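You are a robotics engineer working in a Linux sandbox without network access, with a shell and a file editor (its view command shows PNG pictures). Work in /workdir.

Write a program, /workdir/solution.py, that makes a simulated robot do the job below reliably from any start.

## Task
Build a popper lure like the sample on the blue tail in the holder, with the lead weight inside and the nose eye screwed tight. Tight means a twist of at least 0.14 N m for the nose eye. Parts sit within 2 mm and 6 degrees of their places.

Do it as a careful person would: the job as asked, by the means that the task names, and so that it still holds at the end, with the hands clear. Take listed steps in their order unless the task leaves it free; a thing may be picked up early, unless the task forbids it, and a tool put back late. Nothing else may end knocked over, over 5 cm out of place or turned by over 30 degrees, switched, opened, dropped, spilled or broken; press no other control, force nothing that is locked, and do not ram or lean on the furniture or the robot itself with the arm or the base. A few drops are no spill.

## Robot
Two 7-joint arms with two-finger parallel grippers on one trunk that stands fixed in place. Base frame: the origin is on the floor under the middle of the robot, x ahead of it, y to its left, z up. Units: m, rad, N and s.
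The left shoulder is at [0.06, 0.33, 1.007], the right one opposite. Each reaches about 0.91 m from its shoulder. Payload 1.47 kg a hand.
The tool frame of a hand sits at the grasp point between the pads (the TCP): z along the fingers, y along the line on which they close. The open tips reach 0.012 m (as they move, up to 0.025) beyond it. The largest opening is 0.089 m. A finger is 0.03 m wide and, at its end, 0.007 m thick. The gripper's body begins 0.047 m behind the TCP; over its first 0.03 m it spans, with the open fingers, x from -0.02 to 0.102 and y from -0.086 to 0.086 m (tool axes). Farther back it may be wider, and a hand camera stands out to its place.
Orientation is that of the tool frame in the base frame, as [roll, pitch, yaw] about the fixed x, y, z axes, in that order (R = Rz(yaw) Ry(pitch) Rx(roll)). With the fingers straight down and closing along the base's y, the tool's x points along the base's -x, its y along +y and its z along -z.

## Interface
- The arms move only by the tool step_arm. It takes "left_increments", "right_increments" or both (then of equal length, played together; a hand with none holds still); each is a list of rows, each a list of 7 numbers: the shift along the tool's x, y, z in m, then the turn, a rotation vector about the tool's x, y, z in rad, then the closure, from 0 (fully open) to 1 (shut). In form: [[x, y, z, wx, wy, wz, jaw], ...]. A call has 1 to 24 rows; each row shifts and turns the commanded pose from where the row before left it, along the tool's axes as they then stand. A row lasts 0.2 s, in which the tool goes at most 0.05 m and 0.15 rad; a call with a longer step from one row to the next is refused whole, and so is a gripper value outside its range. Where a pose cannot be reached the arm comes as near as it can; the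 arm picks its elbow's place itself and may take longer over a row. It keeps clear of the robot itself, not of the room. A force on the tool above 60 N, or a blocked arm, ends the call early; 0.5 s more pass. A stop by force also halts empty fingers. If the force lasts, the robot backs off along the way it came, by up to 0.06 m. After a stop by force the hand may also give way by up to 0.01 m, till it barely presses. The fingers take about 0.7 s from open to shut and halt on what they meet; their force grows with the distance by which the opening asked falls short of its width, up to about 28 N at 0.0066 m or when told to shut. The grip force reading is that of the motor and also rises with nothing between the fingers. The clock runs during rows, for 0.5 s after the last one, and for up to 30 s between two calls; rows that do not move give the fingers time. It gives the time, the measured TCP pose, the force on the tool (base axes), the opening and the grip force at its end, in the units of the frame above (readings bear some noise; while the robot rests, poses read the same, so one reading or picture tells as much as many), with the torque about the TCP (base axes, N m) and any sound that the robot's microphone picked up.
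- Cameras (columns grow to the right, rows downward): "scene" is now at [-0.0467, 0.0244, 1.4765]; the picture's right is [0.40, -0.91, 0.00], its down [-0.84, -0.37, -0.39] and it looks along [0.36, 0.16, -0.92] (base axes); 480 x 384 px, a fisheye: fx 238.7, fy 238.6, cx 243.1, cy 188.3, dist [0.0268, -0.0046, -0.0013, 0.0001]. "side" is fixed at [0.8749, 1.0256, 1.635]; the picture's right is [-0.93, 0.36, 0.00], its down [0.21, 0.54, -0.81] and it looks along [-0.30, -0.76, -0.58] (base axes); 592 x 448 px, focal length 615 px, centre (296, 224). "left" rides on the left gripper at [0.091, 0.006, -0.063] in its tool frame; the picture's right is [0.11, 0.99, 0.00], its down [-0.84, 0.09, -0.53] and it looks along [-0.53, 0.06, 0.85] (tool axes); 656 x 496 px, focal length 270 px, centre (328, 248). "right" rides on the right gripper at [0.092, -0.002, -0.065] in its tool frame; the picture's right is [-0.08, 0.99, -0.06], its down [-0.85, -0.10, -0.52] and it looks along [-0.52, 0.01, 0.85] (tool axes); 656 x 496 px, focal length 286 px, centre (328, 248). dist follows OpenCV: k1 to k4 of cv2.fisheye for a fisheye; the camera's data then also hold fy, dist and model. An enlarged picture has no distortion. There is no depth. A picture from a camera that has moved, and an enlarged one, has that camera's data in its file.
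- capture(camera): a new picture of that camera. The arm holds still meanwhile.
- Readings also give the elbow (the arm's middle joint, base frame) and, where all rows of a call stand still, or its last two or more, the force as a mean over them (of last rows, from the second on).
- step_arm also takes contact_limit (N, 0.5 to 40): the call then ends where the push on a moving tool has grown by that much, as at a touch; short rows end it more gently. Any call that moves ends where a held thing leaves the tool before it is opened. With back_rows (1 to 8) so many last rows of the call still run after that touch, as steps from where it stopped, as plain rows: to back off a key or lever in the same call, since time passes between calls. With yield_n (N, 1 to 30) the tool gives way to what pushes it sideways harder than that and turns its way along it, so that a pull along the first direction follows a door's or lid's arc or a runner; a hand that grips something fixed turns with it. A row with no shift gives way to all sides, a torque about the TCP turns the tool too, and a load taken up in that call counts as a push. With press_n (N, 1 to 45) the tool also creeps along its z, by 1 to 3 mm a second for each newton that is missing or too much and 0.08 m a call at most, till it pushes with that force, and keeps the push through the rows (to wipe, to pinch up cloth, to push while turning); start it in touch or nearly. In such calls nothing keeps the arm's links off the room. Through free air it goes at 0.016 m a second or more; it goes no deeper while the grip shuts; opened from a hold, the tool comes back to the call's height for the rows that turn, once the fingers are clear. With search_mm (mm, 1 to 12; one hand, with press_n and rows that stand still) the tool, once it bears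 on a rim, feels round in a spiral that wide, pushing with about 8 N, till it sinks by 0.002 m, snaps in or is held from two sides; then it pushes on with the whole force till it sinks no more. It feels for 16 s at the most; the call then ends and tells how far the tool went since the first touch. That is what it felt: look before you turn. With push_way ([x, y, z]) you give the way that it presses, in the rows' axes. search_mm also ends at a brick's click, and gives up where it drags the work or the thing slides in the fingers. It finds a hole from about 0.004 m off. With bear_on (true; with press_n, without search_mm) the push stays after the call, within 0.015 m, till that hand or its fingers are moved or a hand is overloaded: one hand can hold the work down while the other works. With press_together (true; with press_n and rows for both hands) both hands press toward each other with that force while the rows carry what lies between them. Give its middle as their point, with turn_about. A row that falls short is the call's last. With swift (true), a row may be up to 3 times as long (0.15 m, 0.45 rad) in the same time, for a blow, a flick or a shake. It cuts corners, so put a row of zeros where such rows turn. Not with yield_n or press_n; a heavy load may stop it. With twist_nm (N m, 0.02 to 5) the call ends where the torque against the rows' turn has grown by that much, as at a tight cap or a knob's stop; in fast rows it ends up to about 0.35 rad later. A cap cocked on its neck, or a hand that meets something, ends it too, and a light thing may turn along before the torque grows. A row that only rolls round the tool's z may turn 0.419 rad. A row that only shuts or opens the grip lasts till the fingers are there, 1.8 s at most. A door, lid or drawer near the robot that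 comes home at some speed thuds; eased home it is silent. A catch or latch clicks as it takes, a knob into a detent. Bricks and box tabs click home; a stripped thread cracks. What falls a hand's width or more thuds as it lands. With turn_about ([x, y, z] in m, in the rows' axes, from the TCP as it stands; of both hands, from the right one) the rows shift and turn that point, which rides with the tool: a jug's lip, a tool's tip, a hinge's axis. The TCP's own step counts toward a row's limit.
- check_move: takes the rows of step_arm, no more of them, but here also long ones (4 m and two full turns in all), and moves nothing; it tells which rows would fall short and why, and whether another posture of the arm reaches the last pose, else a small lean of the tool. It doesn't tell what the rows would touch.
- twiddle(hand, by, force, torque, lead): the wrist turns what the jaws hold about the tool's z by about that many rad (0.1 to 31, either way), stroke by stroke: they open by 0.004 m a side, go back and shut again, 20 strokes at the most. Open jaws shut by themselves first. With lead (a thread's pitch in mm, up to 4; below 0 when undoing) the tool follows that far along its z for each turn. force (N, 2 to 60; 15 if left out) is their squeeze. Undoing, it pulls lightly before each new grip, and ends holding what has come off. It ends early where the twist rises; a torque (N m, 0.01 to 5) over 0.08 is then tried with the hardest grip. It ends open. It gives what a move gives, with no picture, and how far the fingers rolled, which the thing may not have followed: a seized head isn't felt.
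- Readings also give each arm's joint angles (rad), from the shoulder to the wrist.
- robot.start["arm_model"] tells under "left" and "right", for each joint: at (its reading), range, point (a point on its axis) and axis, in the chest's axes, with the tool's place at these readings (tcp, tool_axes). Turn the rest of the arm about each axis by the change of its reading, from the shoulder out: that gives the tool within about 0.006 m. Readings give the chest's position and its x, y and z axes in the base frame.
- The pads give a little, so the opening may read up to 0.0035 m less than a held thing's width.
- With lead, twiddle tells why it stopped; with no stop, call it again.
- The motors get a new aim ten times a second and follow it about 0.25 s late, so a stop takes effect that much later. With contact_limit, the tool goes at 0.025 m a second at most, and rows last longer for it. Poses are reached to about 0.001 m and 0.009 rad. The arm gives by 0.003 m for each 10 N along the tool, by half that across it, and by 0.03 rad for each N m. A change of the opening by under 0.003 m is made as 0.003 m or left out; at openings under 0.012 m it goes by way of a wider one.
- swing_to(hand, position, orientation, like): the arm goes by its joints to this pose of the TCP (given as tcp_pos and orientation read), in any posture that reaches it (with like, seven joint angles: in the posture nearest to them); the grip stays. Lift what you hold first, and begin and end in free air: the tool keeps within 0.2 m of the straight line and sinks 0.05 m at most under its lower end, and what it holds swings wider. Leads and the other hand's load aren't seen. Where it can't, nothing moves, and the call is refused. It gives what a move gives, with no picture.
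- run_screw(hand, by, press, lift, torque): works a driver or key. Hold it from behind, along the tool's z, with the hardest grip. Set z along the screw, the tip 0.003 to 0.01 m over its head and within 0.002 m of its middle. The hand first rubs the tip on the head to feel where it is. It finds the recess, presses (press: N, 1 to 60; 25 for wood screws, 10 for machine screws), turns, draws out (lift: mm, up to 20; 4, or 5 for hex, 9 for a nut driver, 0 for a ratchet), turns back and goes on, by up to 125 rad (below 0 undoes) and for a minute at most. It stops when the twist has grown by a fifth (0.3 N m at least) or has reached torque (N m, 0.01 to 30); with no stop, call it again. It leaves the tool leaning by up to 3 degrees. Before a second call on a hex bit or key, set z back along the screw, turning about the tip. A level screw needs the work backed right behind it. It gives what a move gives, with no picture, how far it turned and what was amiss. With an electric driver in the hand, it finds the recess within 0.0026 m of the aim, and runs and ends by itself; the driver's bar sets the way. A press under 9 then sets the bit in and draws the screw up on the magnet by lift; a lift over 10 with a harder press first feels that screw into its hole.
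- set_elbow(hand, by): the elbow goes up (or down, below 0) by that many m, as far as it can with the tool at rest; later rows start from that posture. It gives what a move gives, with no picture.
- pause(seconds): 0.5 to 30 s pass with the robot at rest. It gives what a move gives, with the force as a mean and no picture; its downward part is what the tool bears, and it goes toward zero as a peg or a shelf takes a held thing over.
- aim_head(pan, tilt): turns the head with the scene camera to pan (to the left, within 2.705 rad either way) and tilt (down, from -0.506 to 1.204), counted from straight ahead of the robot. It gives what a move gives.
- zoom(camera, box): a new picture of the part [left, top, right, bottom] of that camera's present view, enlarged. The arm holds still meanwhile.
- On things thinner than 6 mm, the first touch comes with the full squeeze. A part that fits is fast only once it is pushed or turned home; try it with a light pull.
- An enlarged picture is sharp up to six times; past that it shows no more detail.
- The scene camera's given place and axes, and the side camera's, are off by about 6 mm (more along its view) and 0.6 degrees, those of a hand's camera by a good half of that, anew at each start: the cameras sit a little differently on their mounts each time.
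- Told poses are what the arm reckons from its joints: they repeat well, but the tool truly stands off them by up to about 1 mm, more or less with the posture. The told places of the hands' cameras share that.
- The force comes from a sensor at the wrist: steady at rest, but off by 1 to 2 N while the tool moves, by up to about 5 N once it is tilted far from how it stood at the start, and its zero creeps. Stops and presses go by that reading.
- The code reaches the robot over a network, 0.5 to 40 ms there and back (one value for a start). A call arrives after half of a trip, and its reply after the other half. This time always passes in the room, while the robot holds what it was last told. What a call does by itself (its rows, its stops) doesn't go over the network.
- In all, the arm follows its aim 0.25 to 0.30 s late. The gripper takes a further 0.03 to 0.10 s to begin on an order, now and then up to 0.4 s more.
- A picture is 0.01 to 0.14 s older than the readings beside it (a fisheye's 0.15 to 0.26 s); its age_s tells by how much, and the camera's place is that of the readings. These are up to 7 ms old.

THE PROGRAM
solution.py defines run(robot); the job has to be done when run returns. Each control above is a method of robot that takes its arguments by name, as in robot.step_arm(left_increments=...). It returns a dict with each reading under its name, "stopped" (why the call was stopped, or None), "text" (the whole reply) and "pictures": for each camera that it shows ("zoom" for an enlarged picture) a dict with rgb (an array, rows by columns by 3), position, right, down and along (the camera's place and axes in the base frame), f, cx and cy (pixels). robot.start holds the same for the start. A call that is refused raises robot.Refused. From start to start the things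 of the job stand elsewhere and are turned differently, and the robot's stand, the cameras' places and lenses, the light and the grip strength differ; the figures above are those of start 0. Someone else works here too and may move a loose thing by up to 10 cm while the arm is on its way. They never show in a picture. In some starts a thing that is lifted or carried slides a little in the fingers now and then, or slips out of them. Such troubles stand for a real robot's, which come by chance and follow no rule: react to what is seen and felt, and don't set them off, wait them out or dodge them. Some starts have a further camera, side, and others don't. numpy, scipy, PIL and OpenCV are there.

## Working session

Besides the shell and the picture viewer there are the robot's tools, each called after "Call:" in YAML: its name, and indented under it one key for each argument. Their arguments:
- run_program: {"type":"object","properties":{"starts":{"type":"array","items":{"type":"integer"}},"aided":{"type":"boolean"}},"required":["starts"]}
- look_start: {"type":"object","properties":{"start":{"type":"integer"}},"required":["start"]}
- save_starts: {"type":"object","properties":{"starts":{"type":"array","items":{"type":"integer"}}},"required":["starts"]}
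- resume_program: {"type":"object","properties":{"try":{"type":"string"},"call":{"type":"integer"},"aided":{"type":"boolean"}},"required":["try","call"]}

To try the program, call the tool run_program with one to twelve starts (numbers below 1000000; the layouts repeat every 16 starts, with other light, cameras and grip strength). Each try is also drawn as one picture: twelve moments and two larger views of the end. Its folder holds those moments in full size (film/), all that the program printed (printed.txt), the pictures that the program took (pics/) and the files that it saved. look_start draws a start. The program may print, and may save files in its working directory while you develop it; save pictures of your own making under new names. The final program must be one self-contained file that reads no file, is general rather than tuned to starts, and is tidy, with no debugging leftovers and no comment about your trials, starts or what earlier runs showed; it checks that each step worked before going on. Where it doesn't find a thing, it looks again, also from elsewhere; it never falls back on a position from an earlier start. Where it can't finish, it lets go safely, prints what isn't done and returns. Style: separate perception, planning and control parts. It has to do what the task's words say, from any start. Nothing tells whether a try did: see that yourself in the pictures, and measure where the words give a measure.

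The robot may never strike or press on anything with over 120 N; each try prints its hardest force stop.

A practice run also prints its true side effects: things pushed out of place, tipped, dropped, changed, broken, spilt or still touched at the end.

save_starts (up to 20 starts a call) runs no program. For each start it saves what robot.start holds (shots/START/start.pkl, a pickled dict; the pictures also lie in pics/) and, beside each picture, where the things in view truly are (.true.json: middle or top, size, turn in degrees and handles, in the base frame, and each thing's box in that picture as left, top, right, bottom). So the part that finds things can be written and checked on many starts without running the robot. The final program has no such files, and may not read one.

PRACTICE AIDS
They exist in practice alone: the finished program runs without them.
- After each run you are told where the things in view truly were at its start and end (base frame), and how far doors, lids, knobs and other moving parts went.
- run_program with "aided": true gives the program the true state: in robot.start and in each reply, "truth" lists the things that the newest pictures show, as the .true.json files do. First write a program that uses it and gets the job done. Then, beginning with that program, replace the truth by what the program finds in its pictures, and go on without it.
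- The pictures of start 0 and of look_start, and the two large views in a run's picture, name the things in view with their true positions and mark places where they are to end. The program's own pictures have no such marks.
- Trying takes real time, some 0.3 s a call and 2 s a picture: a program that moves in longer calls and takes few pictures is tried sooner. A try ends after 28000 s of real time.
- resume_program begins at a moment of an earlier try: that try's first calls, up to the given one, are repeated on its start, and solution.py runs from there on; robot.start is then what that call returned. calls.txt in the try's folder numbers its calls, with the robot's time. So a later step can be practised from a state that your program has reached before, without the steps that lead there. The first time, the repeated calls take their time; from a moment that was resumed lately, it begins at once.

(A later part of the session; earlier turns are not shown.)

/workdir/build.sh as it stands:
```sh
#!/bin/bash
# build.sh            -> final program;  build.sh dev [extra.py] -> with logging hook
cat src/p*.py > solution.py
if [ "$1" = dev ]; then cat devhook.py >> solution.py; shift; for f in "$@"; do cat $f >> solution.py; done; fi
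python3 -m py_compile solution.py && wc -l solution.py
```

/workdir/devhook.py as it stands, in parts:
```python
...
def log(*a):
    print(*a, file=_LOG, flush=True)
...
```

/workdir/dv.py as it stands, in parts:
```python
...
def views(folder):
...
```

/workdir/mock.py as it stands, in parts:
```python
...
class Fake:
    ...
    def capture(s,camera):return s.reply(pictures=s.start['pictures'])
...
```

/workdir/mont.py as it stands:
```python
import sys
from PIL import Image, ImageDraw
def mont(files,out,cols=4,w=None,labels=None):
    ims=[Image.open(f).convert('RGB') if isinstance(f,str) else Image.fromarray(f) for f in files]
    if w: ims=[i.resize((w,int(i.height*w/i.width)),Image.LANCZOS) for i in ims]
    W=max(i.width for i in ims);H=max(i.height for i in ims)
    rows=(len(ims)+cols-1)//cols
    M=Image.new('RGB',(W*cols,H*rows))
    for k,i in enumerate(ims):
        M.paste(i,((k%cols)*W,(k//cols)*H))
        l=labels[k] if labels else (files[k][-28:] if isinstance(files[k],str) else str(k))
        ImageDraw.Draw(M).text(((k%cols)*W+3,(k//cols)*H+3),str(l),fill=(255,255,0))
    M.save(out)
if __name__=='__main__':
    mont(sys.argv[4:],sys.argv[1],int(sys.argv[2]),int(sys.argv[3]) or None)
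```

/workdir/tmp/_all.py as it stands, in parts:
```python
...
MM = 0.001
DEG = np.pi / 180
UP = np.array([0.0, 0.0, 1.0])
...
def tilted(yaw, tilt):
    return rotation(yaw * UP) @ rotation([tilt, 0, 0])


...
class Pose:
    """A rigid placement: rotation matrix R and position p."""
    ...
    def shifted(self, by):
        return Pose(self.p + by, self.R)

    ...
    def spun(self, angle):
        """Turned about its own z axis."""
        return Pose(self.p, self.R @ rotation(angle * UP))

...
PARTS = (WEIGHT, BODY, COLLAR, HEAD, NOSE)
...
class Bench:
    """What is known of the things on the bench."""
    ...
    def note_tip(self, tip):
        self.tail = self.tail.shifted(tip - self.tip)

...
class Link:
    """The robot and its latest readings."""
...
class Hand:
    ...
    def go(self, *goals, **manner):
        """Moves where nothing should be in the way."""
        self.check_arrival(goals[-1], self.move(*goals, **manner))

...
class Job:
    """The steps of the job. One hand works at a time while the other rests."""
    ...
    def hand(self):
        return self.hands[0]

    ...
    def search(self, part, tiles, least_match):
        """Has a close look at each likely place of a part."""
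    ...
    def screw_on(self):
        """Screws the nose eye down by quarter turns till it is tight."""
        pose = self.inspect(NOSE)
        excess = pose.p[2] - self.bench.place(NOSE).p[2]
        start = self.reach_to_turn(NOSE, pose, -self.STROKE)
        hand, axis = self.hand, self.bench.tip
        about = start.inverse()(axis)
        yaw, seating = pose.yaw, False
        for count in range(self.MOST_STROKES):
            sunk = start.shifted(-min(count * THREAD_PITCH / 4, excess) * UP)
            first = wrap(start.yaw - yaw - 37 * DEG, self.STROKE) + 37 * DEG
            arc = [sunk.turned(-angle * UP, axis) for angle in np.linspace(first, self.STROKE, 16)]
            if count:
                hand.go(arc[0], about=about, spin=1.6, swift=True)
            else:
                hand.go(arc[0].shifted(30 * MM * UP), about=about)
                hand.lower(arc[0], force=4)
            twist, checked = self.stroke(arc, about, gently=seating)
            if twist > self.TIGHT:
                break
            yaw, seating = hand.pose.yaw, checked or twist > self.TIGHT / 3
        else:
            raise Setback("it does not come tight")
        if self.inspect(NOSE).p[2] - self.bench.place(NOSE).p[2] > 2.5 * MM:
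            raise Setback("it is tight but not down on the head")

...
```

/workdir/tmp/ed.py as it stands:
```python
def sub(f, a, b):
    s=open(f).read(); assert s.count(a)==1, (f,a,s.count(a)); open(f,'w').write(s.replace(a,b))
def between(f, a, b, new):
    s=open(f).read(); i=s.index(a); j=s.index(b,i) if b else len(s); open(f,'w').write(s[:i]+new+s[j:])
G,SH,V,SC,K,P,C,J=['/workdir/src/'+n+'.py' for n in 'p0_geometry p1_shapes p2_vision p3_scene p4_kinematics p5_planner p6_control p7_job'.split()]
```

```bash
cd /workdir && cat > tmp/k2.py <<'E'
import sys;sys.path.insert(0,'/workdir')
from dv import *
A=views('runs/020_start134');B=views('runs/020_start138')
mont([A[229].rgb,A[268].rgb,A[389].rgb,B[304].rgb,B[343].rgb,B[475].rgb],'tmp/a.png',3,480)
E
python3 tmp/k2.py; awk '/find_threaded.*nose/{f=1} f' runs/020_start134/log.txt | grep "swift" | cut -c1-200 | sed 's/rows.*->//'; awk '/find_threaded.*nose/{f=1} f' runs/020_start134/log.txt | grep -v "^   J\|zoom\|pause" | tail -32 | cut -c1-200 | sed 's/rows.*->//'
```

```text
278 t378.1 step_ l 5  p [ 626.8   58.6 1007.8] F [-1.4, -0.7, -0.5] T [0.12, -0.2, 0.01] w34.7 g 0.3  
282 t386.3 step_ l 5  p [ 627.    58.8 1007.4] F [-1.2, -0.7, -0.1] T [0.11, -0.16, 0.03] w34.1 g 0.1  
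286 t395.6 step_ l 5  p [ 627.4   59.9 1007. ] F [-1.1, -0.6, 0.3] T [0.09, -0.11, 0.02] w34.7 g 0.1  
290 t404.7 step_ l 5  p [ 627.8   60.3 1008.4] F [-1.3, -0.6, -0.8] T [0.13, -0.25, 0.02] w34.1 g 0.0  
294 t413.2 step_ l 5  p [ 628.    59.6 1007. ] F [-1.1, -0.9, -0.4] T [0.15, -0.17, 0.04] w34.7 g 0.2  
298 t422.8 step_ l 5  p [ 627.9   60.4 1007.2] F [-1.0, -0.6, -0.4] T [0.11, -0.16, 0.02] w34.1 g 0.0  
302 t431.1 step_ l 5  p [ 627.6   59.2 1007.8] F [-0.8, -0.3, 0.2] T [0.09, -0.09, 0.01] w34.7 g 0.1  
306 t439.6 step_ l 5  p [ 627.2   58.9 1006.2] F [-1.2, -1.0, -0.5] T [0.17, -0.17, 0.05] w34.1 g 0.1  
310 t447.5 step_ l 5  p [ 627.6   59.  1006.8] F [-0.8, -1.0, -0.2] T [0.15, -0.13, 0.04] w34.7 g 0.1  
314 t455.6 step_ l 5  p [ 627.1   58.9 1006.6] F [-1.0, -0.7, -0.6] T [0.1, -0.17, 0.01] w34.1 g 0.0  
318 t463.6 step_ l 5  p [ 627.3   59.2 1005.6] F [-1.1, -0.8, -0.5] T [0.13, -0.16, 0.03] w34.7 g 0.1  
322 t471.9 step_ l 5  p [ 627.    59.2 1005.9] F [-0.9, -0.7, -0.4] T [0.12, -0.13, 0.03] w34.1 g 0.0  
326 t479.8 step_ l 5  p [ 626.9   60.1 1006.8] F [-0.9, -0.3, -0.4] T [0.08, -0.16, 0.0] w34.7 g 0.1  
330 t489.1 step_ l 5  p [ 628.1   60.7 1005.9] F [-1.0, -0.4, 0.1] T [0.08, -0.11, 0.02] w34.1 g 0.0  
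334 t498.5 step_ l 5  p [ 627.5   59.8 1005.4] F [-1.1, -0.4, -0.1] T [0.07, -0.14, 0.01] w34.7 g 0.0  
338 t507.8 step_ l 5  p [ 627.6   60.2 1005.5] F [-1.1, -0.3, 0.0] T [0.06, -0.13, 0.0] w34.1 g 0.0  
342 t517.5 step_ l 5  p [ 627.6   61.  1006.2] F [-0.2, 0.7, 0.4] T [0.0, -0.04, -0.03] w34.7 g 0.1  
346 t526.0 step_ l 5  p [ 627.6   60.3 1004.9] F [-0.8, -0.2, -0.1] T [0.07, -0.11, 0.01] w34.1 g 0.1  
350 t535.0 step_ l 5  p [ 626.9   58.4 1004.6] F [-0.7, -0.6, -0.2] T [0.11, -0.09, 0.03] w34.7 g 0.1  
354 t543.1 step_ l 5  p [ 626.8   58.4 1004.9] F [-1.0, -0.3, 0.2] T [0.06, -0.11, 0.0] w34.1 g 0.0  
358 t551.2 step_ l 5  p [ 627.2   59.1 1004.8] F [-0.8, -0.5, -0.2] T [0.09, -0.11, 0.02] w34.7 g 0.0  
362 t559.5 step_ l 5  p [ 627.    59.  1004.3] F [-0.9, -0.8, -0.2] T [0.12, -0.11, 0.04] w34.1 g 0.0  
366 t567.0 step_ l 5  p [ 627.7   60.7 1004.9] F [-1.0, 0.2, 0.4] T [0.03, -0.09, -0.02] w34.7 g 0.2  
370 t574.9 step_ l 5  p [ 627.2   59.  1004.8] F [-1.1, -0.4, -0.1] T [0.07, -0.14, 0.0] w34.1 g 0.0  
374 t580.6 step_ l 1  p [ 627.2   60.1 1004.8] F [-0.9, -0.4, 0.3] T [0.08, -0.08, 0.06] w34.7 g 0.0  
366 t567.0 step_ l 5  p [ 627.7   60.7 1004.9] F [-1.0, 0.2, 0.4] T [0.03, -0.09, -0.02] w34.7 g 0.2  
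367 t568.4 step_ l 2  p [ 626.8   59.  1004.5] F [-0.5, -0.4, 0.3] T [0.12, -0.12, 0.04] w4.3 g 25.2  
368 t572.1 step_ l 16  p [ 628.8   62.8 1004.8] F [-0.2, -0.3, 1.1] T [0.16, 0.05, 0.07] w4.3 g 25.8  
369 t573.2 step_ l 2  p [ 628.8   62.8 1004.7] F [-0.2, -0.6, 0.7] T [0.12, 0.01, 0.03] w34.1 g 0.1  
# 369 STROKE => [0.040, False] 0.0s
370 t574.9 step_ l 5  p [ 627.2   59.  1004.8] F [-1.1, -0.4, -0.1] T [0.07, -0.14, 0.0] w34.1 g 0.0  
371 t576.2 step_ l 2  p [ 627.2   58.9 1004.6] F [-0.9, -0.6, -0.1] T [-0.01, -0.09, 0.0] w22.3 g 28.4  
372 t578.7 step_ l 16  p [ 626.9   59.7 1004.8] F [-0.8, -1.3, 0.1] T [-0.01, 0.0, 0.06] w22.3 g 27.8 stopped in row 6 (left hand)
373 t579.9 step_ l 2  p [ 627.2   60.2 1004.8] F [-0.9, -0.5, 0.3] T [0.09, -0.09, 0.07] w34.7 g 0.2  
# 373 STROKE => [-0.008, True] 0.0s
374 t580.6 step_ l 1  p [ 627.2   60.1 1004.8] F [-0.9, -0.4, 0.3] T [0.08, -0.08, 0.06] w34.7 g 0.0  
375 t581.7 step_ l 2  p [ 627.3   60.8 1005. ] F [-1.2, -0.6, 0.7] T [0.08, -0.06, 0.07] w22.3 g 27.9  
376 t582.4 step_ l 1  p [ 627.3   60.9 1005.1] F [-1.1, -0.8, 0.5] T [0.02, -0.04, 0.2] w22.3 g 28.0  
377 t583.2 step_ l 1  p [ 627.2   61.3 1005.1] F [-0.6, -1.6, 1.1] T [0.0, -0.08, 0.25] w22.3 g 28.0  
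378 t583.9 step_ l 1  p [ 627.2   61.4 1005.1] F [-0.9, -0.9, 0.8] T [0.09, -0.04, 0.25] w22.3 g 28.4  
379 t584.6 step_ l 1  p [ 627.4   61.6 1005.1] F [-1.2, -0.8, 0.8] T [0.08, 0.0, 0.25] w22.3 g 27.8  
380 t585.4 step_ l 1  p [ 627.7   61.7 1005.1] F [-0.9, -0.5, 1.1] T [0.07, -0.02, 0.27] w22.3 g 28.0  
381 t586.1 step_ l 1  p [ 627.8   61.7 1005.4] F [-1.6, -0.5, 0.8] T [0.11, -0.06, 0.29] w22.3 g 28.0  
382 t587.2 step_ l 2  p [ 627.8   61.7 1005.5] F [-0.8, -0.7, 0.7] T [0.13, -0.04, 0.09] w34.7 g 0.0  
# 382 STROKE => [0.201, False] 0.0s
383 t588.1 step_ l 2  p [ 627.6   62.9 1046.4] F [-0.5, -0.6, 0.5] T [0.11, -0.02, 0.06] w34.7 g 0.0  
384 t588.9 step_ l 1  p [ 627.4   61.9 1070.8] F [-0.9, -0.9, 0.8] T [0.16, -0.06, 0.1] w34.7 g 0.0  
385 t590.6 step_ l 5  p [ 517.3   59.7 1071. ] F [-1.0, -0.4, 0.1] T [0.08, -0.11, 0.03] w34.7 g 0.0  
386 t592.3 swing l   -> p [ 517.8   59.7 1070.6] F [-0.8, -0.8, 0.2] T [0.13, -0.08, 0.08] w34.7 g 0.1  
387 t594.4 step_ l 8  p [517.5  59.7 935.5] F [-1.3, -1.0, 1.0] T [0.1, 0.09, 0.13] w88.7 g 0.1  
# 389 find_threaded v389 nose eye P([630.2  60.1 963.2] yaw-85.5 tilt0.0) => [0.683, P([630.9  59.9 962.5] yaw62.3 tilt0.1)] 0.2s
390 t596.9 step_ l 3  p [ 518.3   60.5 1050.5] F [-1.2, -0.7, 0.5] T [0.09, 0.03, 0.09] w88.7 g 0.0  
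391 t598.4 step_ l 5  p [ 518.    59.4 1070.2] F [-0.8, -0.4, 0.2] T [0.07, -0.09, 0.04] w88.7 g 0.0  
392 t600.6 step_ l 8  p [ 399.3  320.5 1126.8] F [-1.0, -0.4, 0.6] T [0.08, -0.06, 0.04] w88.7 g 0.0  
393 t601.9 swing l   -> p [ 399.6  320.  1126.6] F [-0.9, -0.5, 0.5] T [0.09, -0.09, 0.05] w88.7 g 0.0  
# PRINT 393 The lure is built and its nose eye is tight.
# real time 705 s
```

View /workdir/tmp/a.png

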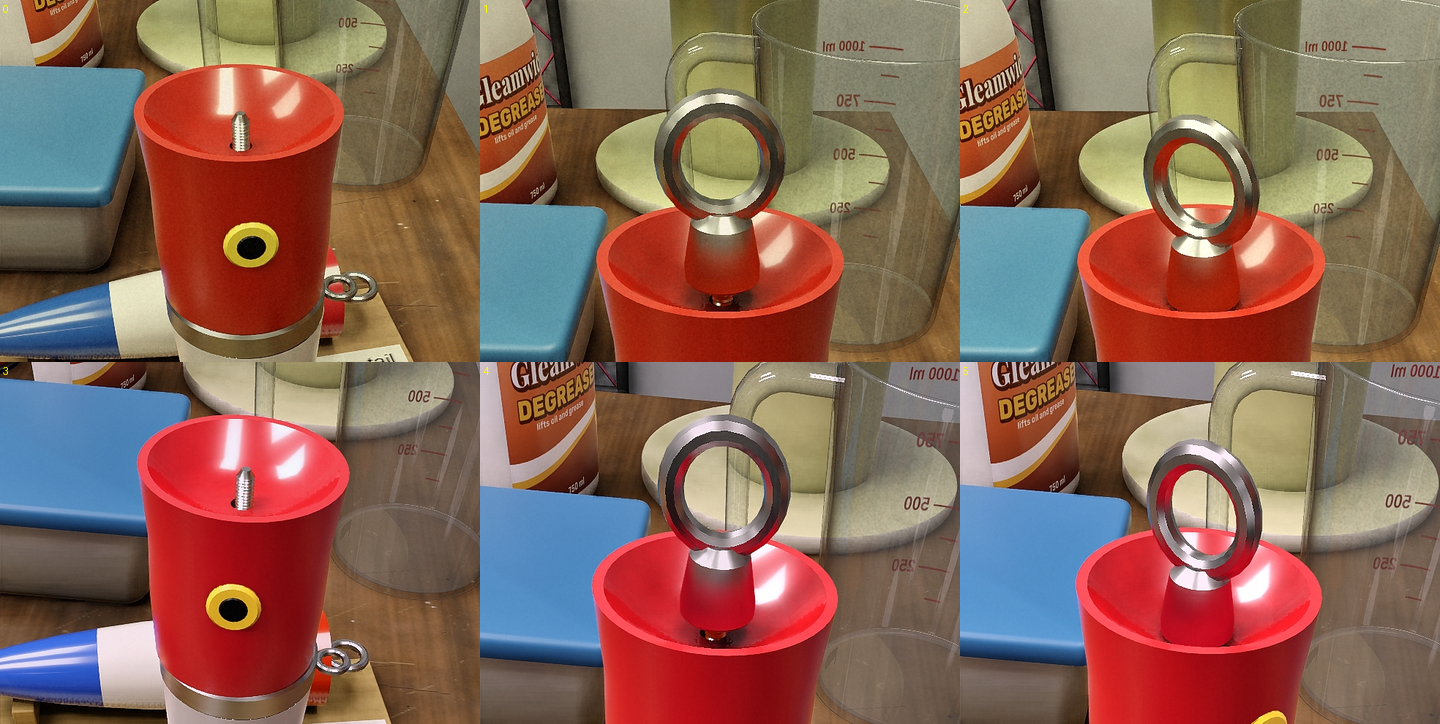

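```bash
cd /workdir && cat > mkres.py <<'E'
"""mkres.py RUNFOLDER side n_threaded -> xr.py : job state for resume tests"""
from dv import *
import re
folder,side,k=sys.argv[1],sys.argv[2],int(sys.argv[3])
mounts={}
with open(folder+'/views.pkl','rb') as f:
    while True:
        try:n,s,pic,m,po,w=pickle.load(f)
        except EOFError: break
        mounts[s]=(m['p'].tolist(),m['R'].tolist())
L=open(folder+'/log.txt').read()
tips=[[float(x)/1e3 for x in t.split()] for t in re.findall(r'solve_mount.*\), \[(.*?)\]\]',L)]
yaw=float(re.search(r'find_threaded.*?yaw(\S+)',L).group(1))
sm=re.search(r'find_sample.*=> P\(\[(.*?)\] yaw(\S+)',L)
open('xr.py','w').write(f'''
def resumed(robot):
    robot.start['pictures'] = {{s: robot.capture(camera=s)['pictures'][s] for s in ('left', 'right')}}
    job = Job(robot)
    for h, t in zip(job.hands, {tips}):
        h.mount = Pose(*{mounts}[h.side]); h.wire_tip = np.array(t); h.opening = h.width
    if job.hand.side != '{side}': job.hands.reverse()
    job.bench = Bench(Pose().spun({yaw} * DEG)); job.bench.note_tip(job.hand.wire_tip)
    job.bench.sample = Pose(np.array({[float(x) for x in sm.group(1).split()]}) / 1e3, tilted({sm.group(2)} * DEG, np.pi / 2))
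    job.bench.threaded = list(PARTS[:{k}])
    return job
''')
E
python3 mkres.py runs/020_start138 left 5; cat > x6.py <<'E'
def _run(robot):
    job = resumed(robot)
    call = Link.call
    def c(self, control, **kw):
        r = call(self, control, **kw)
        if control == 'step_arm':
            t = robot.capture(camera='left')['truth'] if kw.get('swift') or kw.get('twist_nm') else r.get('truth', [])
            log('   TRUTH', [(x['name'][:6], x['yaw'], x.get('tilt')) for x in t if x['name'][:4] in ('red ', 'nose', 'silv', 'whit') and 'tub' not in x['name']])
        return r
    Link.call = c
    job.screw_on()
E
grep -m3 -A3 "find_threaded v343" runs/020_start138/log.txt | cut -c1-100; ./build.sh dev xr.py x6.py
```

```text
# 343 find_threaded v343 nose eye P([ 706.9 -105.6  964.5] yaw-93.8 tilt0.0) => [0.703, P([ 707.5 -1
344 t485.7 step_ l 3 rows [109.9   0.  -35.7   0.    0.    0. ]  -> p [ 594.3 -105.1 1052.3] F [0.0,
   J [ 1.07  0.34 -0.24  1.77 -1.58  0.75  2.01] E [ 141.  208. 1266.] 
345 t487.4 step_ l 5 rows [  16.5    0.   -10.6    0.  -645.8    0. ]  -> p [ 594.8 -105.3 1072.5] F
1616 solution.py
```

Call:
resume_program:
  try: "020_start138"
  call: 341
  aided: true

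```text
start 138: the program ran to its end; ended at 742 s after 180 calls; force stops 0; side effects: none; picture: runs/021_start138/film.png
truly, at the start (base frame, m): lead weight middle [0.68, -0.24, 0.81], turned -138.0 degrees; white lure body middle [0.617, 0.159, 0.823], turned 127.0 degrees; silver hook collar middle [0.603, -0.037, 0.804], turned -75.0 degrees; red lure head middle [0.712, 0.066, 0.824], turned 10.0 degrees; nose eye middle [0.643, -0.13, 0.805], turned 153.0 degrees
truly, at the end (base frame, m): lead weight middle [0.707, -0.106, 0.872], turned -129.0 degrees; white lure body middle [0.707, -0.106, 0.896], turned 78.0 degrees; silver hook collar middle [0.711, -0.109, 0.922], turned -41.0 degrees; red lure head middle [0.707, -0.105, 0.95], turned -33.0 degrees; nose eye middle [0.707, -0.106, 0.981], turned 49.0 degrees; blue lure tail middle [0.707, -0.106, 0.888], turned -96.0 degrees; lure sample middle [0.798, -0.075, 0.825], turned -82.0 degrees; tackle drawer middle [0.756, 0.013, 0.681], slid to 0.0 (shut 0.0, open 0.32); blue tub lid middle [0.945, 0.015, 0.857], turned -93.0 degrees; measuring jug middle [0.954, -0.199, 0.873], turned 87.0 degrees; white rinse tub middle [0.945, 0.015, 0.83], turned -93.0 degrees; nail brush middle [0.938, 0.16, 0.817], turned 9.0 degrees
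truly, parts that move: tackle drawer slides from 0 (shut) to 320 (open) mm: 0 at the start, 0 to 0 on the way, 0 at the end; tool drawer slides from 0 (shut) to 320 (open) mm: 0 at the start, 0 to 0 on the way, 0 at the end
```

```bash
cd /workdir && grep -A2 "swift\|twist_nm" runs/021_start138/log.txt | grep -v "^--\|^   J" | cut -c1-200 | sed 's/rows.*->//' | paste - - | sed "s/step_ l//; s/TRUTH//; s/'//g" | cut -c1-210
```

```text
13 t502.3  14  p [ 706.3  -99.8 1009.6] F [0.3, 0.4, -0.1] T [0.02, -0.11, 0.01] w22.4 g 27.1  	    [(white , 29.0, 0), (silver, -94.0, 0), (red lu, -95.0, 0), (nose e, 11.0, 0)]
15 t505.8  5  p [ 702.2 -106.1 1009.2] F [-0.2, 0.4, -0.5] T [-0.04, -0.08, -0.06] w34.8 g 0.1  	    [(white , 29.0, 0), (silver, -94.0, 0), (red lu, -95.0, 0), (nose e, 11.0, 0)]
17 t512.5  16  p [ 706.1 -100.5 1009.3] F [-0.1, 0.7, 0.2] T [-0.12, 0.01, -0.03] w4.3 g 26.4  	    [(white , 29.0, 0), (silver, -94.0, 0), (red lu, -95.0, 0), (nose e, -79.0, 0)]
19 t515.4  5  p [ 703.2 -104.5 1010.8] F [0.7, 1.3, 0.8] T [-0.11, 0.07, -0.08] w34.0 g 0.2  	    [(white , 29.0, 0), (silver, -94.0, 0), (red lu, -95.0, 0), (nose e, -79.0, 0)]
21 t521.3  16  p [ 706.5 -100.1 1008.6] F [-0.3, 0.4, -0.5] T [-0.11, -0.01, 0.01] w21.9 g 27.6  	    [(white , 29.0, 0), (silver, -94.0, 0), (red lu, -95.0, 0), (nose e, -169.0, 0)]
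23 t524.4  5  p [ 702.  -106.8 1009. ] F [-0.4, 0.2, -0.1] T [-0.02, -0.08, -0.03] w34.8 g 0.0  	    [(white , 29.0, 0), (silver, -94.0, 0), (red lu, -95.0, 0), (nose e, -169.0, 0)]
25 t530.3  16  p [ 706.5 -100.1 1008.8] F [0.0, 0.1, 0.1] T [-0.08, 0.05, -0.04] w4.3 g 26.0  	    [(white , 29.0, 0), (silver, -94.0, 0), (red lu, -95.0, 0), (nose e, 101.0, 0)]
27 t533.4  5  p [ 702.  -106.8 1007.7] F [-0.3, 0.4, -0.2] T [-0.04, -0.06, -0.06] w34.0 g 0.0  	    [(white , 29.0, 0), (silver, -94.0, 0), (red lu, -95.0, 0), (nose e, 101.0, 0)]
29 t540.3  16  p [ 706.4  -99.9 1008.3] F [-0.3, 0.1, 0.1] T [-0.02, -0.04, 0.02] w22.4 g 28.0  	    [(white , 29.0, 0), (silver, -94.0, 0), (red lu, -95.0, 0), (nose e, 11.0, 0)]
31 t543.1  5  p [ 702.5 -106.5 1008. ] F [0.0, 0.2, -0.6] T [0.0, -0.07, -0.02] w34.8 g 0.1  	    [(white , 29.0, 0), (silver, -94.0, 0), (red lu, -95.0, 0), (nose e, 11.0, 0)]
33 t548.2  16  p [ 706.1 -100.5 1008.1] F [-0.7, -0.1, 0.0] T [0.01, 0.01, 0.02] w4.3 g 26.2  	    [(white , 29.0, 0), (silver, -94.0, 0), (red lu, -95.0, 0), (nose e, -79.0, 0)]
35 t551.1  5  p [ 702.4 -106.4 1008. ] F [-0.2, 0.7, -0.6] T [-0.06, -0.08, -0.07] w34.0 g 0.1  	    [(white , 29.0, 0), (silver, -94.0, 0), (red lu, -95.0, 0), (nose e, -79.0, 0)]
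37 t556.0  16  p [ 706.5 -100.2 1008. ] F [-0.6, 0.1, 0.0] T [-0.02, 0.04, 0.01] w22.4 g 27.8  	    [(white , 29.0, 0), (silver, -94.0, 0), (red lu, -95.0, 0), (nose e, -169.0, 0)]
39 t558.9  5  p [ 702.5 -106.5 1007.8] F [-0.3, 0.5, -0.5] T [-0.05, -0.09, -0.07] w34.8 g 0.0  	    [(white , 29.0, 0), (silver, -94.0, 0), (red lu, -94.0, 0), (nose e, -169.0, 0)]
41 t565.2  16  p [ 706.6 -100.3 1008.1] F [0.1, 0.1, -0.1] T [-0.09, 0.05, -0.06] w4.3 g 26.0  	    [(white , 29.0, 0), (silver, -94.0, 0), (red lu, -94.0, 0), (nose e, 101.0, 0)]
43 t567.9  5  p [ 703.1 -105.5 1010. ] F [-0.2, 1.0, -0.2] T [-0.09, -0.11, -0.09] w34.0 g 0.3  	    [(white , 30.0, 0), (silver, -93.0, 0), (red lu, -94.0, 0), (nose e, 101.0, 0)]
45 t572.9  16  p [ 706.1 -100.1 1007.9] F [-0.4, 0.4, -0.1] T [-0.1, -0.02, 0.0] w22.4 g 27.7  	    [(white , 30.0, 0), (silver, -93.0, 0), (red lu, -94.0, 0), (nose e, 11.0, 0)]
47 t575.7  5  p [ 702.3 -105.7 1008.5] F [-0.2, 0.4, -0.1] T [-0.04, -0.07, -0.05] w34.8 g 0.1  	    [(white , 30.0, 0), (silver, -93.0, 0), (red lu, -94.0, 0), (nose e, 11.0, 0)]
49 t581.7  16  p [ 706.8 -100.3 1007.4] F [0.0, -0.8, -0.1] T [-0.31, -0.02, -0.01] w4.3 g 26.5  	    [(white , 30.0, 0), (silver, -93.0, 0), (red lu, -94.0, 0), (nose e, -79.0, 0)]
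51 t585.4  5  p [ 702.3 -106.2 1006.9] F [-0.1, 0.3, -0.2] T [-0.02, -0.05, -0.03] w34.0 g 0.1  	    [(white , 33.0, 0), (silver, -90.0, 0), (red lu, -91.0, 0), (nose e, -78.0, 0)]
53 t593.1  16  p [ 706.  -100.5 1007.8] F [0.2, 0.2, -0.4] T [0.02, -0.07, -0.01] w21.9 g 28.3  	    [(white , 32.0, 1), (silver, -91.0, 1), (red lu, -92.0, 1), (nose e, -169.0, 1)]
55 t596.0  5  p [ 702.6 -106.4 1006.5] F [-0.3, 0.5, -0.8] T [-0.04, -0.13, -0.07] w34.8 g 0.0  	    [(white , 33.0, 0), (silver, -90.0, 0), (red lu, -91.0, 0), (nose e, -168.0, 0)]
57 t601.5  16  p [ 706.6 -100.9 1007.5] F [-0.7, -0.4, 0.3] T [-0.09, 0.01, -0.01] w4.3 g 26.2  	    [(white , 33.0, 0), (silver, -90.0, 0), (red lu, -91.0, 0), (nose e, 101.0, 0)]
59 t604.4  5  p [ 701.7 -106.8 1007. ] F [-0.3, 0.2, -0.1] T [-0.01, -0.06, -0.03] w34.0 g 0.0  	    [(white , 35.0, 0), (silver, -88.0, 0), (red lu, -88.0, 0), (nose e, 101.0, 0)]
61 t611.8  16  p [ 706.1 -100.3 1007.2] F [-0.2, 0.4, -0.4] T [-0.06, -0.02, 0.0] w22.4 g 27.8  	    [(white , 34.0, 0), (silver, -88.0, 0), (red lu, -89.0, 0), (nose e, 11.0, 0)]
63 t615.5  5  p [ 701.8 -106.2 1005.9] F [-0.3, 0.6, -0.4] T [-0.06, -0.09, -0.07] w34.8 g 0.1  	    [(white , 37.0, 0), (silver, -86.0, 0), (red lu, -86.0, 0), (nose e, 12.0, 0)]
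65 t621.1  16  p [ 706.6 -101.1 1006.7] F [0.1, -0.8, -0.4] T [-0.28, 0.05, -0.06] w4.3 g 26.4  	    [(white , 36.0, 0), (silver, -86.0, 0), (red lu, -86.0, 0), (nose e, -79.0, 0)]
67 t624.1  5  p [ 701.9 -106.6 1006.8] F [-0.2, 0.1, -0.9] T [-0.01, -0.12, -0.02] w34.0 g 0.1  	    [(white , 43.0, 0), (silver, -79.0, 0), (red lu, -79.0, 0), (nose e, -78.0, 0)]
69 t629.1  16  p [ 706.5 -100.4 1007. ] F [-0.4, 0.2, -0.1] T [0.0, 0.02, 0.0] w22.4 g 27.7  	    [(white , 42.0, 0), (silver, -80.0, 0), (red lu, -80.0, 0), (nose e, -168.0, 0)]
71 t632.6  5  p [ 702.9 -105.9 1006.1] F [-0.5, 0.6, -0.2] T [-0.06, -0.1, -0.07] w34.8 g 0.1  	    [(white , 47.0, 0), (silver, -75.0, 0), (red lu, -74.0, 0), (nose e, -168.0, 0)]
73 t638.5  16  p [ 706.1 -100.8 1006.9] F [-0.3, -1.6, 0.3] T [-0.3, -0.06, 0.02] w4.3 g 26.0  	    [(white , 46.0, 0), (silver, -76.0, 0), (red lu, -75.0, 0), (nose e, 101.0, 0)]
75 t641.5  5  p [ 702.9 -106.  1006.6] F [-0.3, 0.3, -0.6] T [-0.02, -0.09, -0.03] w34.0 g 0.0  	    [(white , 52.0, 0), (silver, -70.0, 0), (red lu, -69.0, 0), (nose e, 103.0, 0)]
77 t646.4  16  p [ 705.8 -100.  1007. ] F [-0.5, 0.3, 0.3] T [-0.02, 0.0, 0.0] w22.4 g 27.6  	    [(white , 49.0, 0), (silver, -73.0, 0), (red lu, -72.0, 0), (nose e, 13.0, 0)]
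79 t649.9  5  p [ 702.3 -105.2 1006.6] F [-0.2, 0.6, -0.4] T [-0.05, -0.08, -0.06] w34.8 g 0.1  	    [(white , 52.0, 0), (silver, -70.0, 0), (red lu, -69.0, 0), (nose e, 14.0, 0)]
81 t655.0  16  p [ 705.7 -100.  1007.7] F [-0.8, -1.2, 1.5] T [-0.33, 0.0, 0.01] w4.3 g 26.0  	    [(white , 52.0, 0), (silver, -70.0, 0), (red lu, -68.0, 0), (nose e, -79.0, 0)]
83 t658.9  5  p [ 702.1 -106.1 1006.7] F [-0.1, 0.6, -0.7] T [-0.03, -0.08, -0.06] w34.0 g 0.1  	    [(white , 56.0, 0), (silver, -66.0, 0), (red lu, -64.0, 0), (nose e, -78.0, 0)]
85 t664.2  16  p [ 706.3 -100.3 1006.3] F [-0.8, 0.2, -0.5] T [-0.04, 0.02, 0.01] w22.4 g 27.9  	    [(white , 55.0, 0), (silver, -67.0, 0), (red lu, -65.0, 0), (nose e, -168.0, 0)]
87 t667.7  5  p [ 703.2 -105.6 1006.7] F [-0.3, 0.5, -0.3] T [-0.05, -0.07, -0.07] w34.8 g 0.0  	    [(white , 62.0, 0), (silver, -60.0, 0), (red lu, -58.0, 0), (nose e, -167.0, 0)]
89 t674.3  16  p [ 706.3 -100.6 1006.4] F [-0.1, -0.8, 2.2] T [-0.32, 0.0, -0.03] w4.3 g 26.2  	    [(white , 61.0, 0), (silver, -61.0, 0), (red lu, -59.0, 0), (nose e, 101.0, 0)]
91 t677.8  5  p [ 702.1 -106.5 1005.8] F [-0.6, 0.7, -0.5] T [-0.05, -0.12, -0.08] w34.0 g 0.0  	    [(white , 64.0, 0), (silver, -56.0, 0), (red lu, -52.0, 0), (nose e, 102.0, 0)]
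93 t684.7  16  p [ 706.1 -100.2 1005.5] F [0.4, 0.7, -0.3] T [-0.04, -0.04, -0.04] w22.4 g 28.8  	    [(white , 63.0, 0), (silver, -57.0, 0), (red lu, -52.0, 0), (nose e, 12.0, 0)]
95 t687.6  5  p [ 702.1 -106.3 1004.9] F [-0.2, 0.0, -0.6] T [0.03, -0.08, -0.01] w34.8 g 0.0  	    [(white , 67.0, 0), (silver, -53.0, 0), (red lu, -47.0, 0), (nose e, 14.0, 0)]
97 t693.9  16  p [ 706.2 -100.7 1005.3] F [-0.9, -0.6, -0.1] T [-0.18, -0.02, 0.03] w4.3 g 26.5  	    [(white , 68.0, 0), (silver, -53.0, 0), (red lu, -47.0, 0), (nose e, -79.0, 0)]
99 t696.8  5  p [ 702.3 -106.5 1004.8] F [-0.6, 0.5, -1.0] T [-0.04, -0.16, -0.07] w34.0 g 0.1  	    [(white , 73.0, 0), (silver, -47.0, 0), (red lu, -40.0, 0), (nose e, -76.0, 0)]
101 t703.3  16  p [ 705.9 -100.1 1005.8] F [-0.7, 0.4, 0.2] T [-0.05, -0.07, 0.06] w22.4 g 28.0  	    [(white , 70.0, 0), (silver, -49.0, 0), (red lu, -43.0, 0), (nose e, -166.0, 0)]
103 t706.9  5  p [ 702.8 -106.2 1006. ] F [-0.1, 0.0, -0.2] T [0.01, -0.05, -0.01] w33.5 g 0.1  	    [(white , 79.0, 0), (silver, -40.0, 0), (red lu, -32.0, 0), (nose e, -164.0, 0)]
105 t713.4  16  p [ 706.  -101.1 1005.6] F [-0.5, -0.6, 0.4] T [-0.27, -0.01, 0.05] w4.3 g 25.8  	    [(white , 78.0, 0), (silver, -41.0, 0), (red lu, -34.0, 0), (nose e, 101.0, 0)]
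107 t717.0  5  p [ 702.8 -105.  1005.2] F [0.0, 0.7, -0.4] T [-0.07, -0.04, -0.07] w34.0 g 0.1  	    [(white , 83.0, 0), (silver, -36.0, 0), (red lu, -28.0, 0), (nose e, 107.0, 0)]
109 t721.5  16  p [ 702.  -103.9 1006.1] F [-0.6, 0.0, 0.5] T [-0.1, -0.07, -0.03] w22.4 g 27.8 stopped in row 6 (lef	    [(white , 78.0, 0), (silver, -41.0, 0), (red lu, -33.0, 0), (nose e, 79.0, 0)]
111 t723.8  1  p [ 701.9 -104.1 1006.1] F [-0.6, 0.2, -0.2] T [-0.02, -0.09, -0.02] w34.8 g 0.1  	    [(white , 78.0, 0), (silver, -41.0, 0), (red lu, -33.0, 0), (nose e, 79.0, 0)]
```

```bash
cd /workdir && grep -v "^   J\|^#" runs/021_start138/log.txt | awk '/^65 /{f=1} f' | head -36 | cut -c1-200 | sed 's/rows.*->//' | paste - - | sed "s/step_ l//; s/TRUTH//; s/'//g" | cut -c1-210
```

```text
65 t621.1  16  p [ 706.6 -101.1 1006.7] F [0.1, -0.8, -0.4] T [-0.28, 0.05, -0.06] w4.3 g 26.4  	    [(white , 36.0, 0), (silver, -86.0, 0), (red lu, -86.0, 0), (nose e, -79.0, 0)]
66 t622.4  2  p [ 706.4 -100.2 1007.5] F [-0.3, 0.6, -0.5] T [-0.12, -0.04, 0.0] w34.0 g 0.1  	    [(white , 37.0, 0), (silver, -86.0, 0), (red lu, -86.0, 0), (nose e, -79.0, 0)]
67 t624.1  5  p [ 701.9 -106.6 1006.8] F [-0.2, 0.1, -0.9] T [-0.01, -0.12, -0.02] w34.0 g 0.1  	    [(white , 43.0, 0), (silver, -79.0, 0), (red lu, -79.0, 0), (nose e, -78.0, 0)]
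68 t625.3  2  p [ 702.2 -106.1 1007. ] F [-0.1, 0.7, 0.1] T [-0.05, -0.08, -0.08] w22.4 g 28.6  	    [(white , 43.0, 0), (silver, -79.0, 0), (red lu, -79.0, 0), (nose e, -79.0, 0)]
69 t629.1  16  p [ 706.5 -100.4 1007. ] F [-0.4, 0.2, -0.1] T [0.0, 0.02, 0.0] w22.4 g 27.7  	    [(white , 42.0, 0), (silver, -80.0, 0), (red lu, -80.0, 0), (nose e, -168.0, 0)]
70 t630.2  2  p [ 706.4 -100.5 1006.9] F [0.0, 0.3, -0.2] T [-0.06, -0.01, -0.02] w34.8 g 0.0  	    [(white , 42.0, 0), (silver, -80.0, 0), (red lu, -80.0, 0), (nose e, -168.0, 0)]
71 t632.6  5  p [ 702.9 -105.9 1006.1] F [-0.5, 0.6, -0.2] T [-0.06, -0.1, -0.07] w34.8 g 0.1  	    [(white , 47.0, 0), (silver, -75.0, 0), (red lu, -74.0, 0), (nose e, -168.0, 0)]
72 t634.7  2  p [ 702.2 -106.4 1007.2] F [0.0, 0.5, 0.4] T [-0.06, -0.2, -0.07] w4.3 g 26.2  	    [(white , 47.0, 0), (silver, -75.0, 0), (red lu, -74.0, 0), (nose e, -169.0, 0)]
73 t638.5  16  p [ 706.1 -100.8 1006.9] F [-0.3, -1.6, 0.3] T [-0.3, -0.06, 0.02] w4.3 g 26.0  	    [(white , 46.0, 0), (silver, -76.0, 0), (red lu, -75.0, 0), (nose e, 101.0, 0)]
74 t639.8  2  p [ 706.3 -100.6 1006.4] F [-0.1, 0.4, -0.2] T [-0.05, -0.02, -0.02] w34.0 g 0.2  	    [(white , 46.0, 0), (silver, -76.0, 0), (red lu, -75.0, 0), (nose e, 101.0, 0)]
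75 t641.5  5  p [ 702.9 -106.  1006.6] F [-0.3, 0.3, -0.6] T [-0.02, -0.09, -0.03] w34.0 g 0.0  	    [(white , 52.0, 0), (silver, -70.0, 0), (red lu, -69.0, 0), (nose e, 103.0, 0)]
76 t642.7  2  p [ 702.6 -106.6 1007.1] F [-0.6, 0.0, 1.4] T [-0.04, -0.11, -0.04] w22.4 g 28.1  	    [(white , 52.0, 0), (silver, -70.0, 0), (red lu, -69.0, 0), (nose e, 103.0, 0)]
77 t646.4  16  p [ 705.8 -100.  1007. ] F [-0.5, 0.3, 0.3] T [-0.02, 0.0, 0.0] w22.4 g 27.6  	    [(white , 49.0, 0), (silver, -73.0, 0), (red lu, -72.0, 0), (nose e, 13.0, 0)]
78 t647.6  2  p [ 705.8 -100.1 1006.9] F [0.1, 0.6, -0.1] T [-0.07, 0.0, -0.04] w34.8 g 0.1  	    [(white , 49.0, 0), (silver, -73.0, 0), (red lu, -72.0, 0), (nose e, 14.0, 0)]
79 t649.9  5  p [ 702.3 -105.2 1006.6] F [-0.2, 0.6, -0.4] T [-0.05, -0.08, -0.06] w34.8 g 0.1  	    [(white , 52.0, 0), (silver, -70.0, 0), (red lu, -69.0, 0), (nose e, 14.0, 0)]
80 t651.3  2  p [ 701.9 -105.3 1008.1] F [-0.4, -0.1, 1.4] T [-0.06, -0.11, -0.04] w4.3 g 25.9  	    [(white , 52.0, 0), (silver, -70.0, 0), (red lu, -68.0, 0), (nose e, 11.0, 0)]
81 t655.0  16  p [ 705.7 -100.  1007.7] F [-0.8, -1.2, 1.5] T [-0.33, 0.0, 0.01] w4.3 g 26.0  	    [(white , 52.0, 0), (silver, -70.0, 0), (red lu, -68.0, 0), (nose e, -79.0, 0)]
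82 t657.2  2  p [ 706.  -100.5 1005.8] F [-0.4, 0.0, 0.0] T [0.0, -0.03, 0.02] w34.0 g 0.0  	    [(white , 52.0, 0), (silver, -70.0, 0), (red lu, -68.0, 0), (nose e, -79.0, 0)]
```

```bash
cd /workdir && PYTHONPATH=tmp python3 - <<'E'
from ed import *
sub(J,'''                hand.go(arc[0], about=about, spin=1.6, swift=True)
''','''                hand.go(hand.aim.shifted(5 * MM * UP), arc[0].shifted(5 * MM * UP), arc[0], about=about)
''')
E
sed -i "s/t = robot.capture(camera='left')\['truth'\] if kw.get('swift') or kw.get('twist_nm') else r.get('truth', \[\])/t = r.get('truth', [])/; s/'silv', 'whit'/'silv', 'whit', 'blue'/" x6.py; ./build.sh dev xr.py x6.py
```

```text
1616 solution.py
```

Call:
resume_program:
  try: "020_start138"
  call: 341
  aided: true

```text
start 138: the program ran to its end; ended at 786 s after 170 calls; force stops 0; side effects: none; picture: runs/022_start138/film.png
truly, at the start (base frame, m): lead weight middle [0.68, -0.24, 0.81], turned -138.0 degrees; white lure body middle [0.617, 0.159, 0.823], turned 127.0 degrees; silver hook collar middle [0.603, -0.037, 0.804], turned -75.0 degrees; red lure head middle [0.712, 0.066, 0.824], turned 10.0 degrees; nose eye middle [0.643, -0.13, 0.805], turned 153.0 degrees
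truly, at the end (base frame, m): white lure body middle [0.708, -0.106, 0.896], turned 29.0 degrees; silver hook collar middle [0.707, -0.11, 0.922], turned -94.0 degrees; red lure head middle [0.708, -0.105, 0.95], turned -95.0 degrees; nose eye middle [0.707, -0.106, 0.981], turned 56.0 degrees; blue lure tail middle [0.707, -0.105, 0.888], turned -95.0 degrees; lure sample middle [0.798, -0.075, 0.825], turned -82.0 degrees; tackle drawer middle [0.756, 0.013, 0.681], slid to 0.0 (shut 0.0, open 0.32); blue tub lid middle [0.945, 0.015, 0.857], turned -93.0 degrees; measuring jug middle [0.954, -0.199, 0.873], turned 87.0 degrees; white rinse tub middle [0.945, 0.015, 0.83], turned -93.0 degrees; nail brush middle [0.938, 0.16, 0.817], turned 9.0 degrees
truly, parts that move: tackle drawer slides from 0 (shut) to 320 (open) mm: 0 at the start, 0 to 0 on the way, 0 at the end
```

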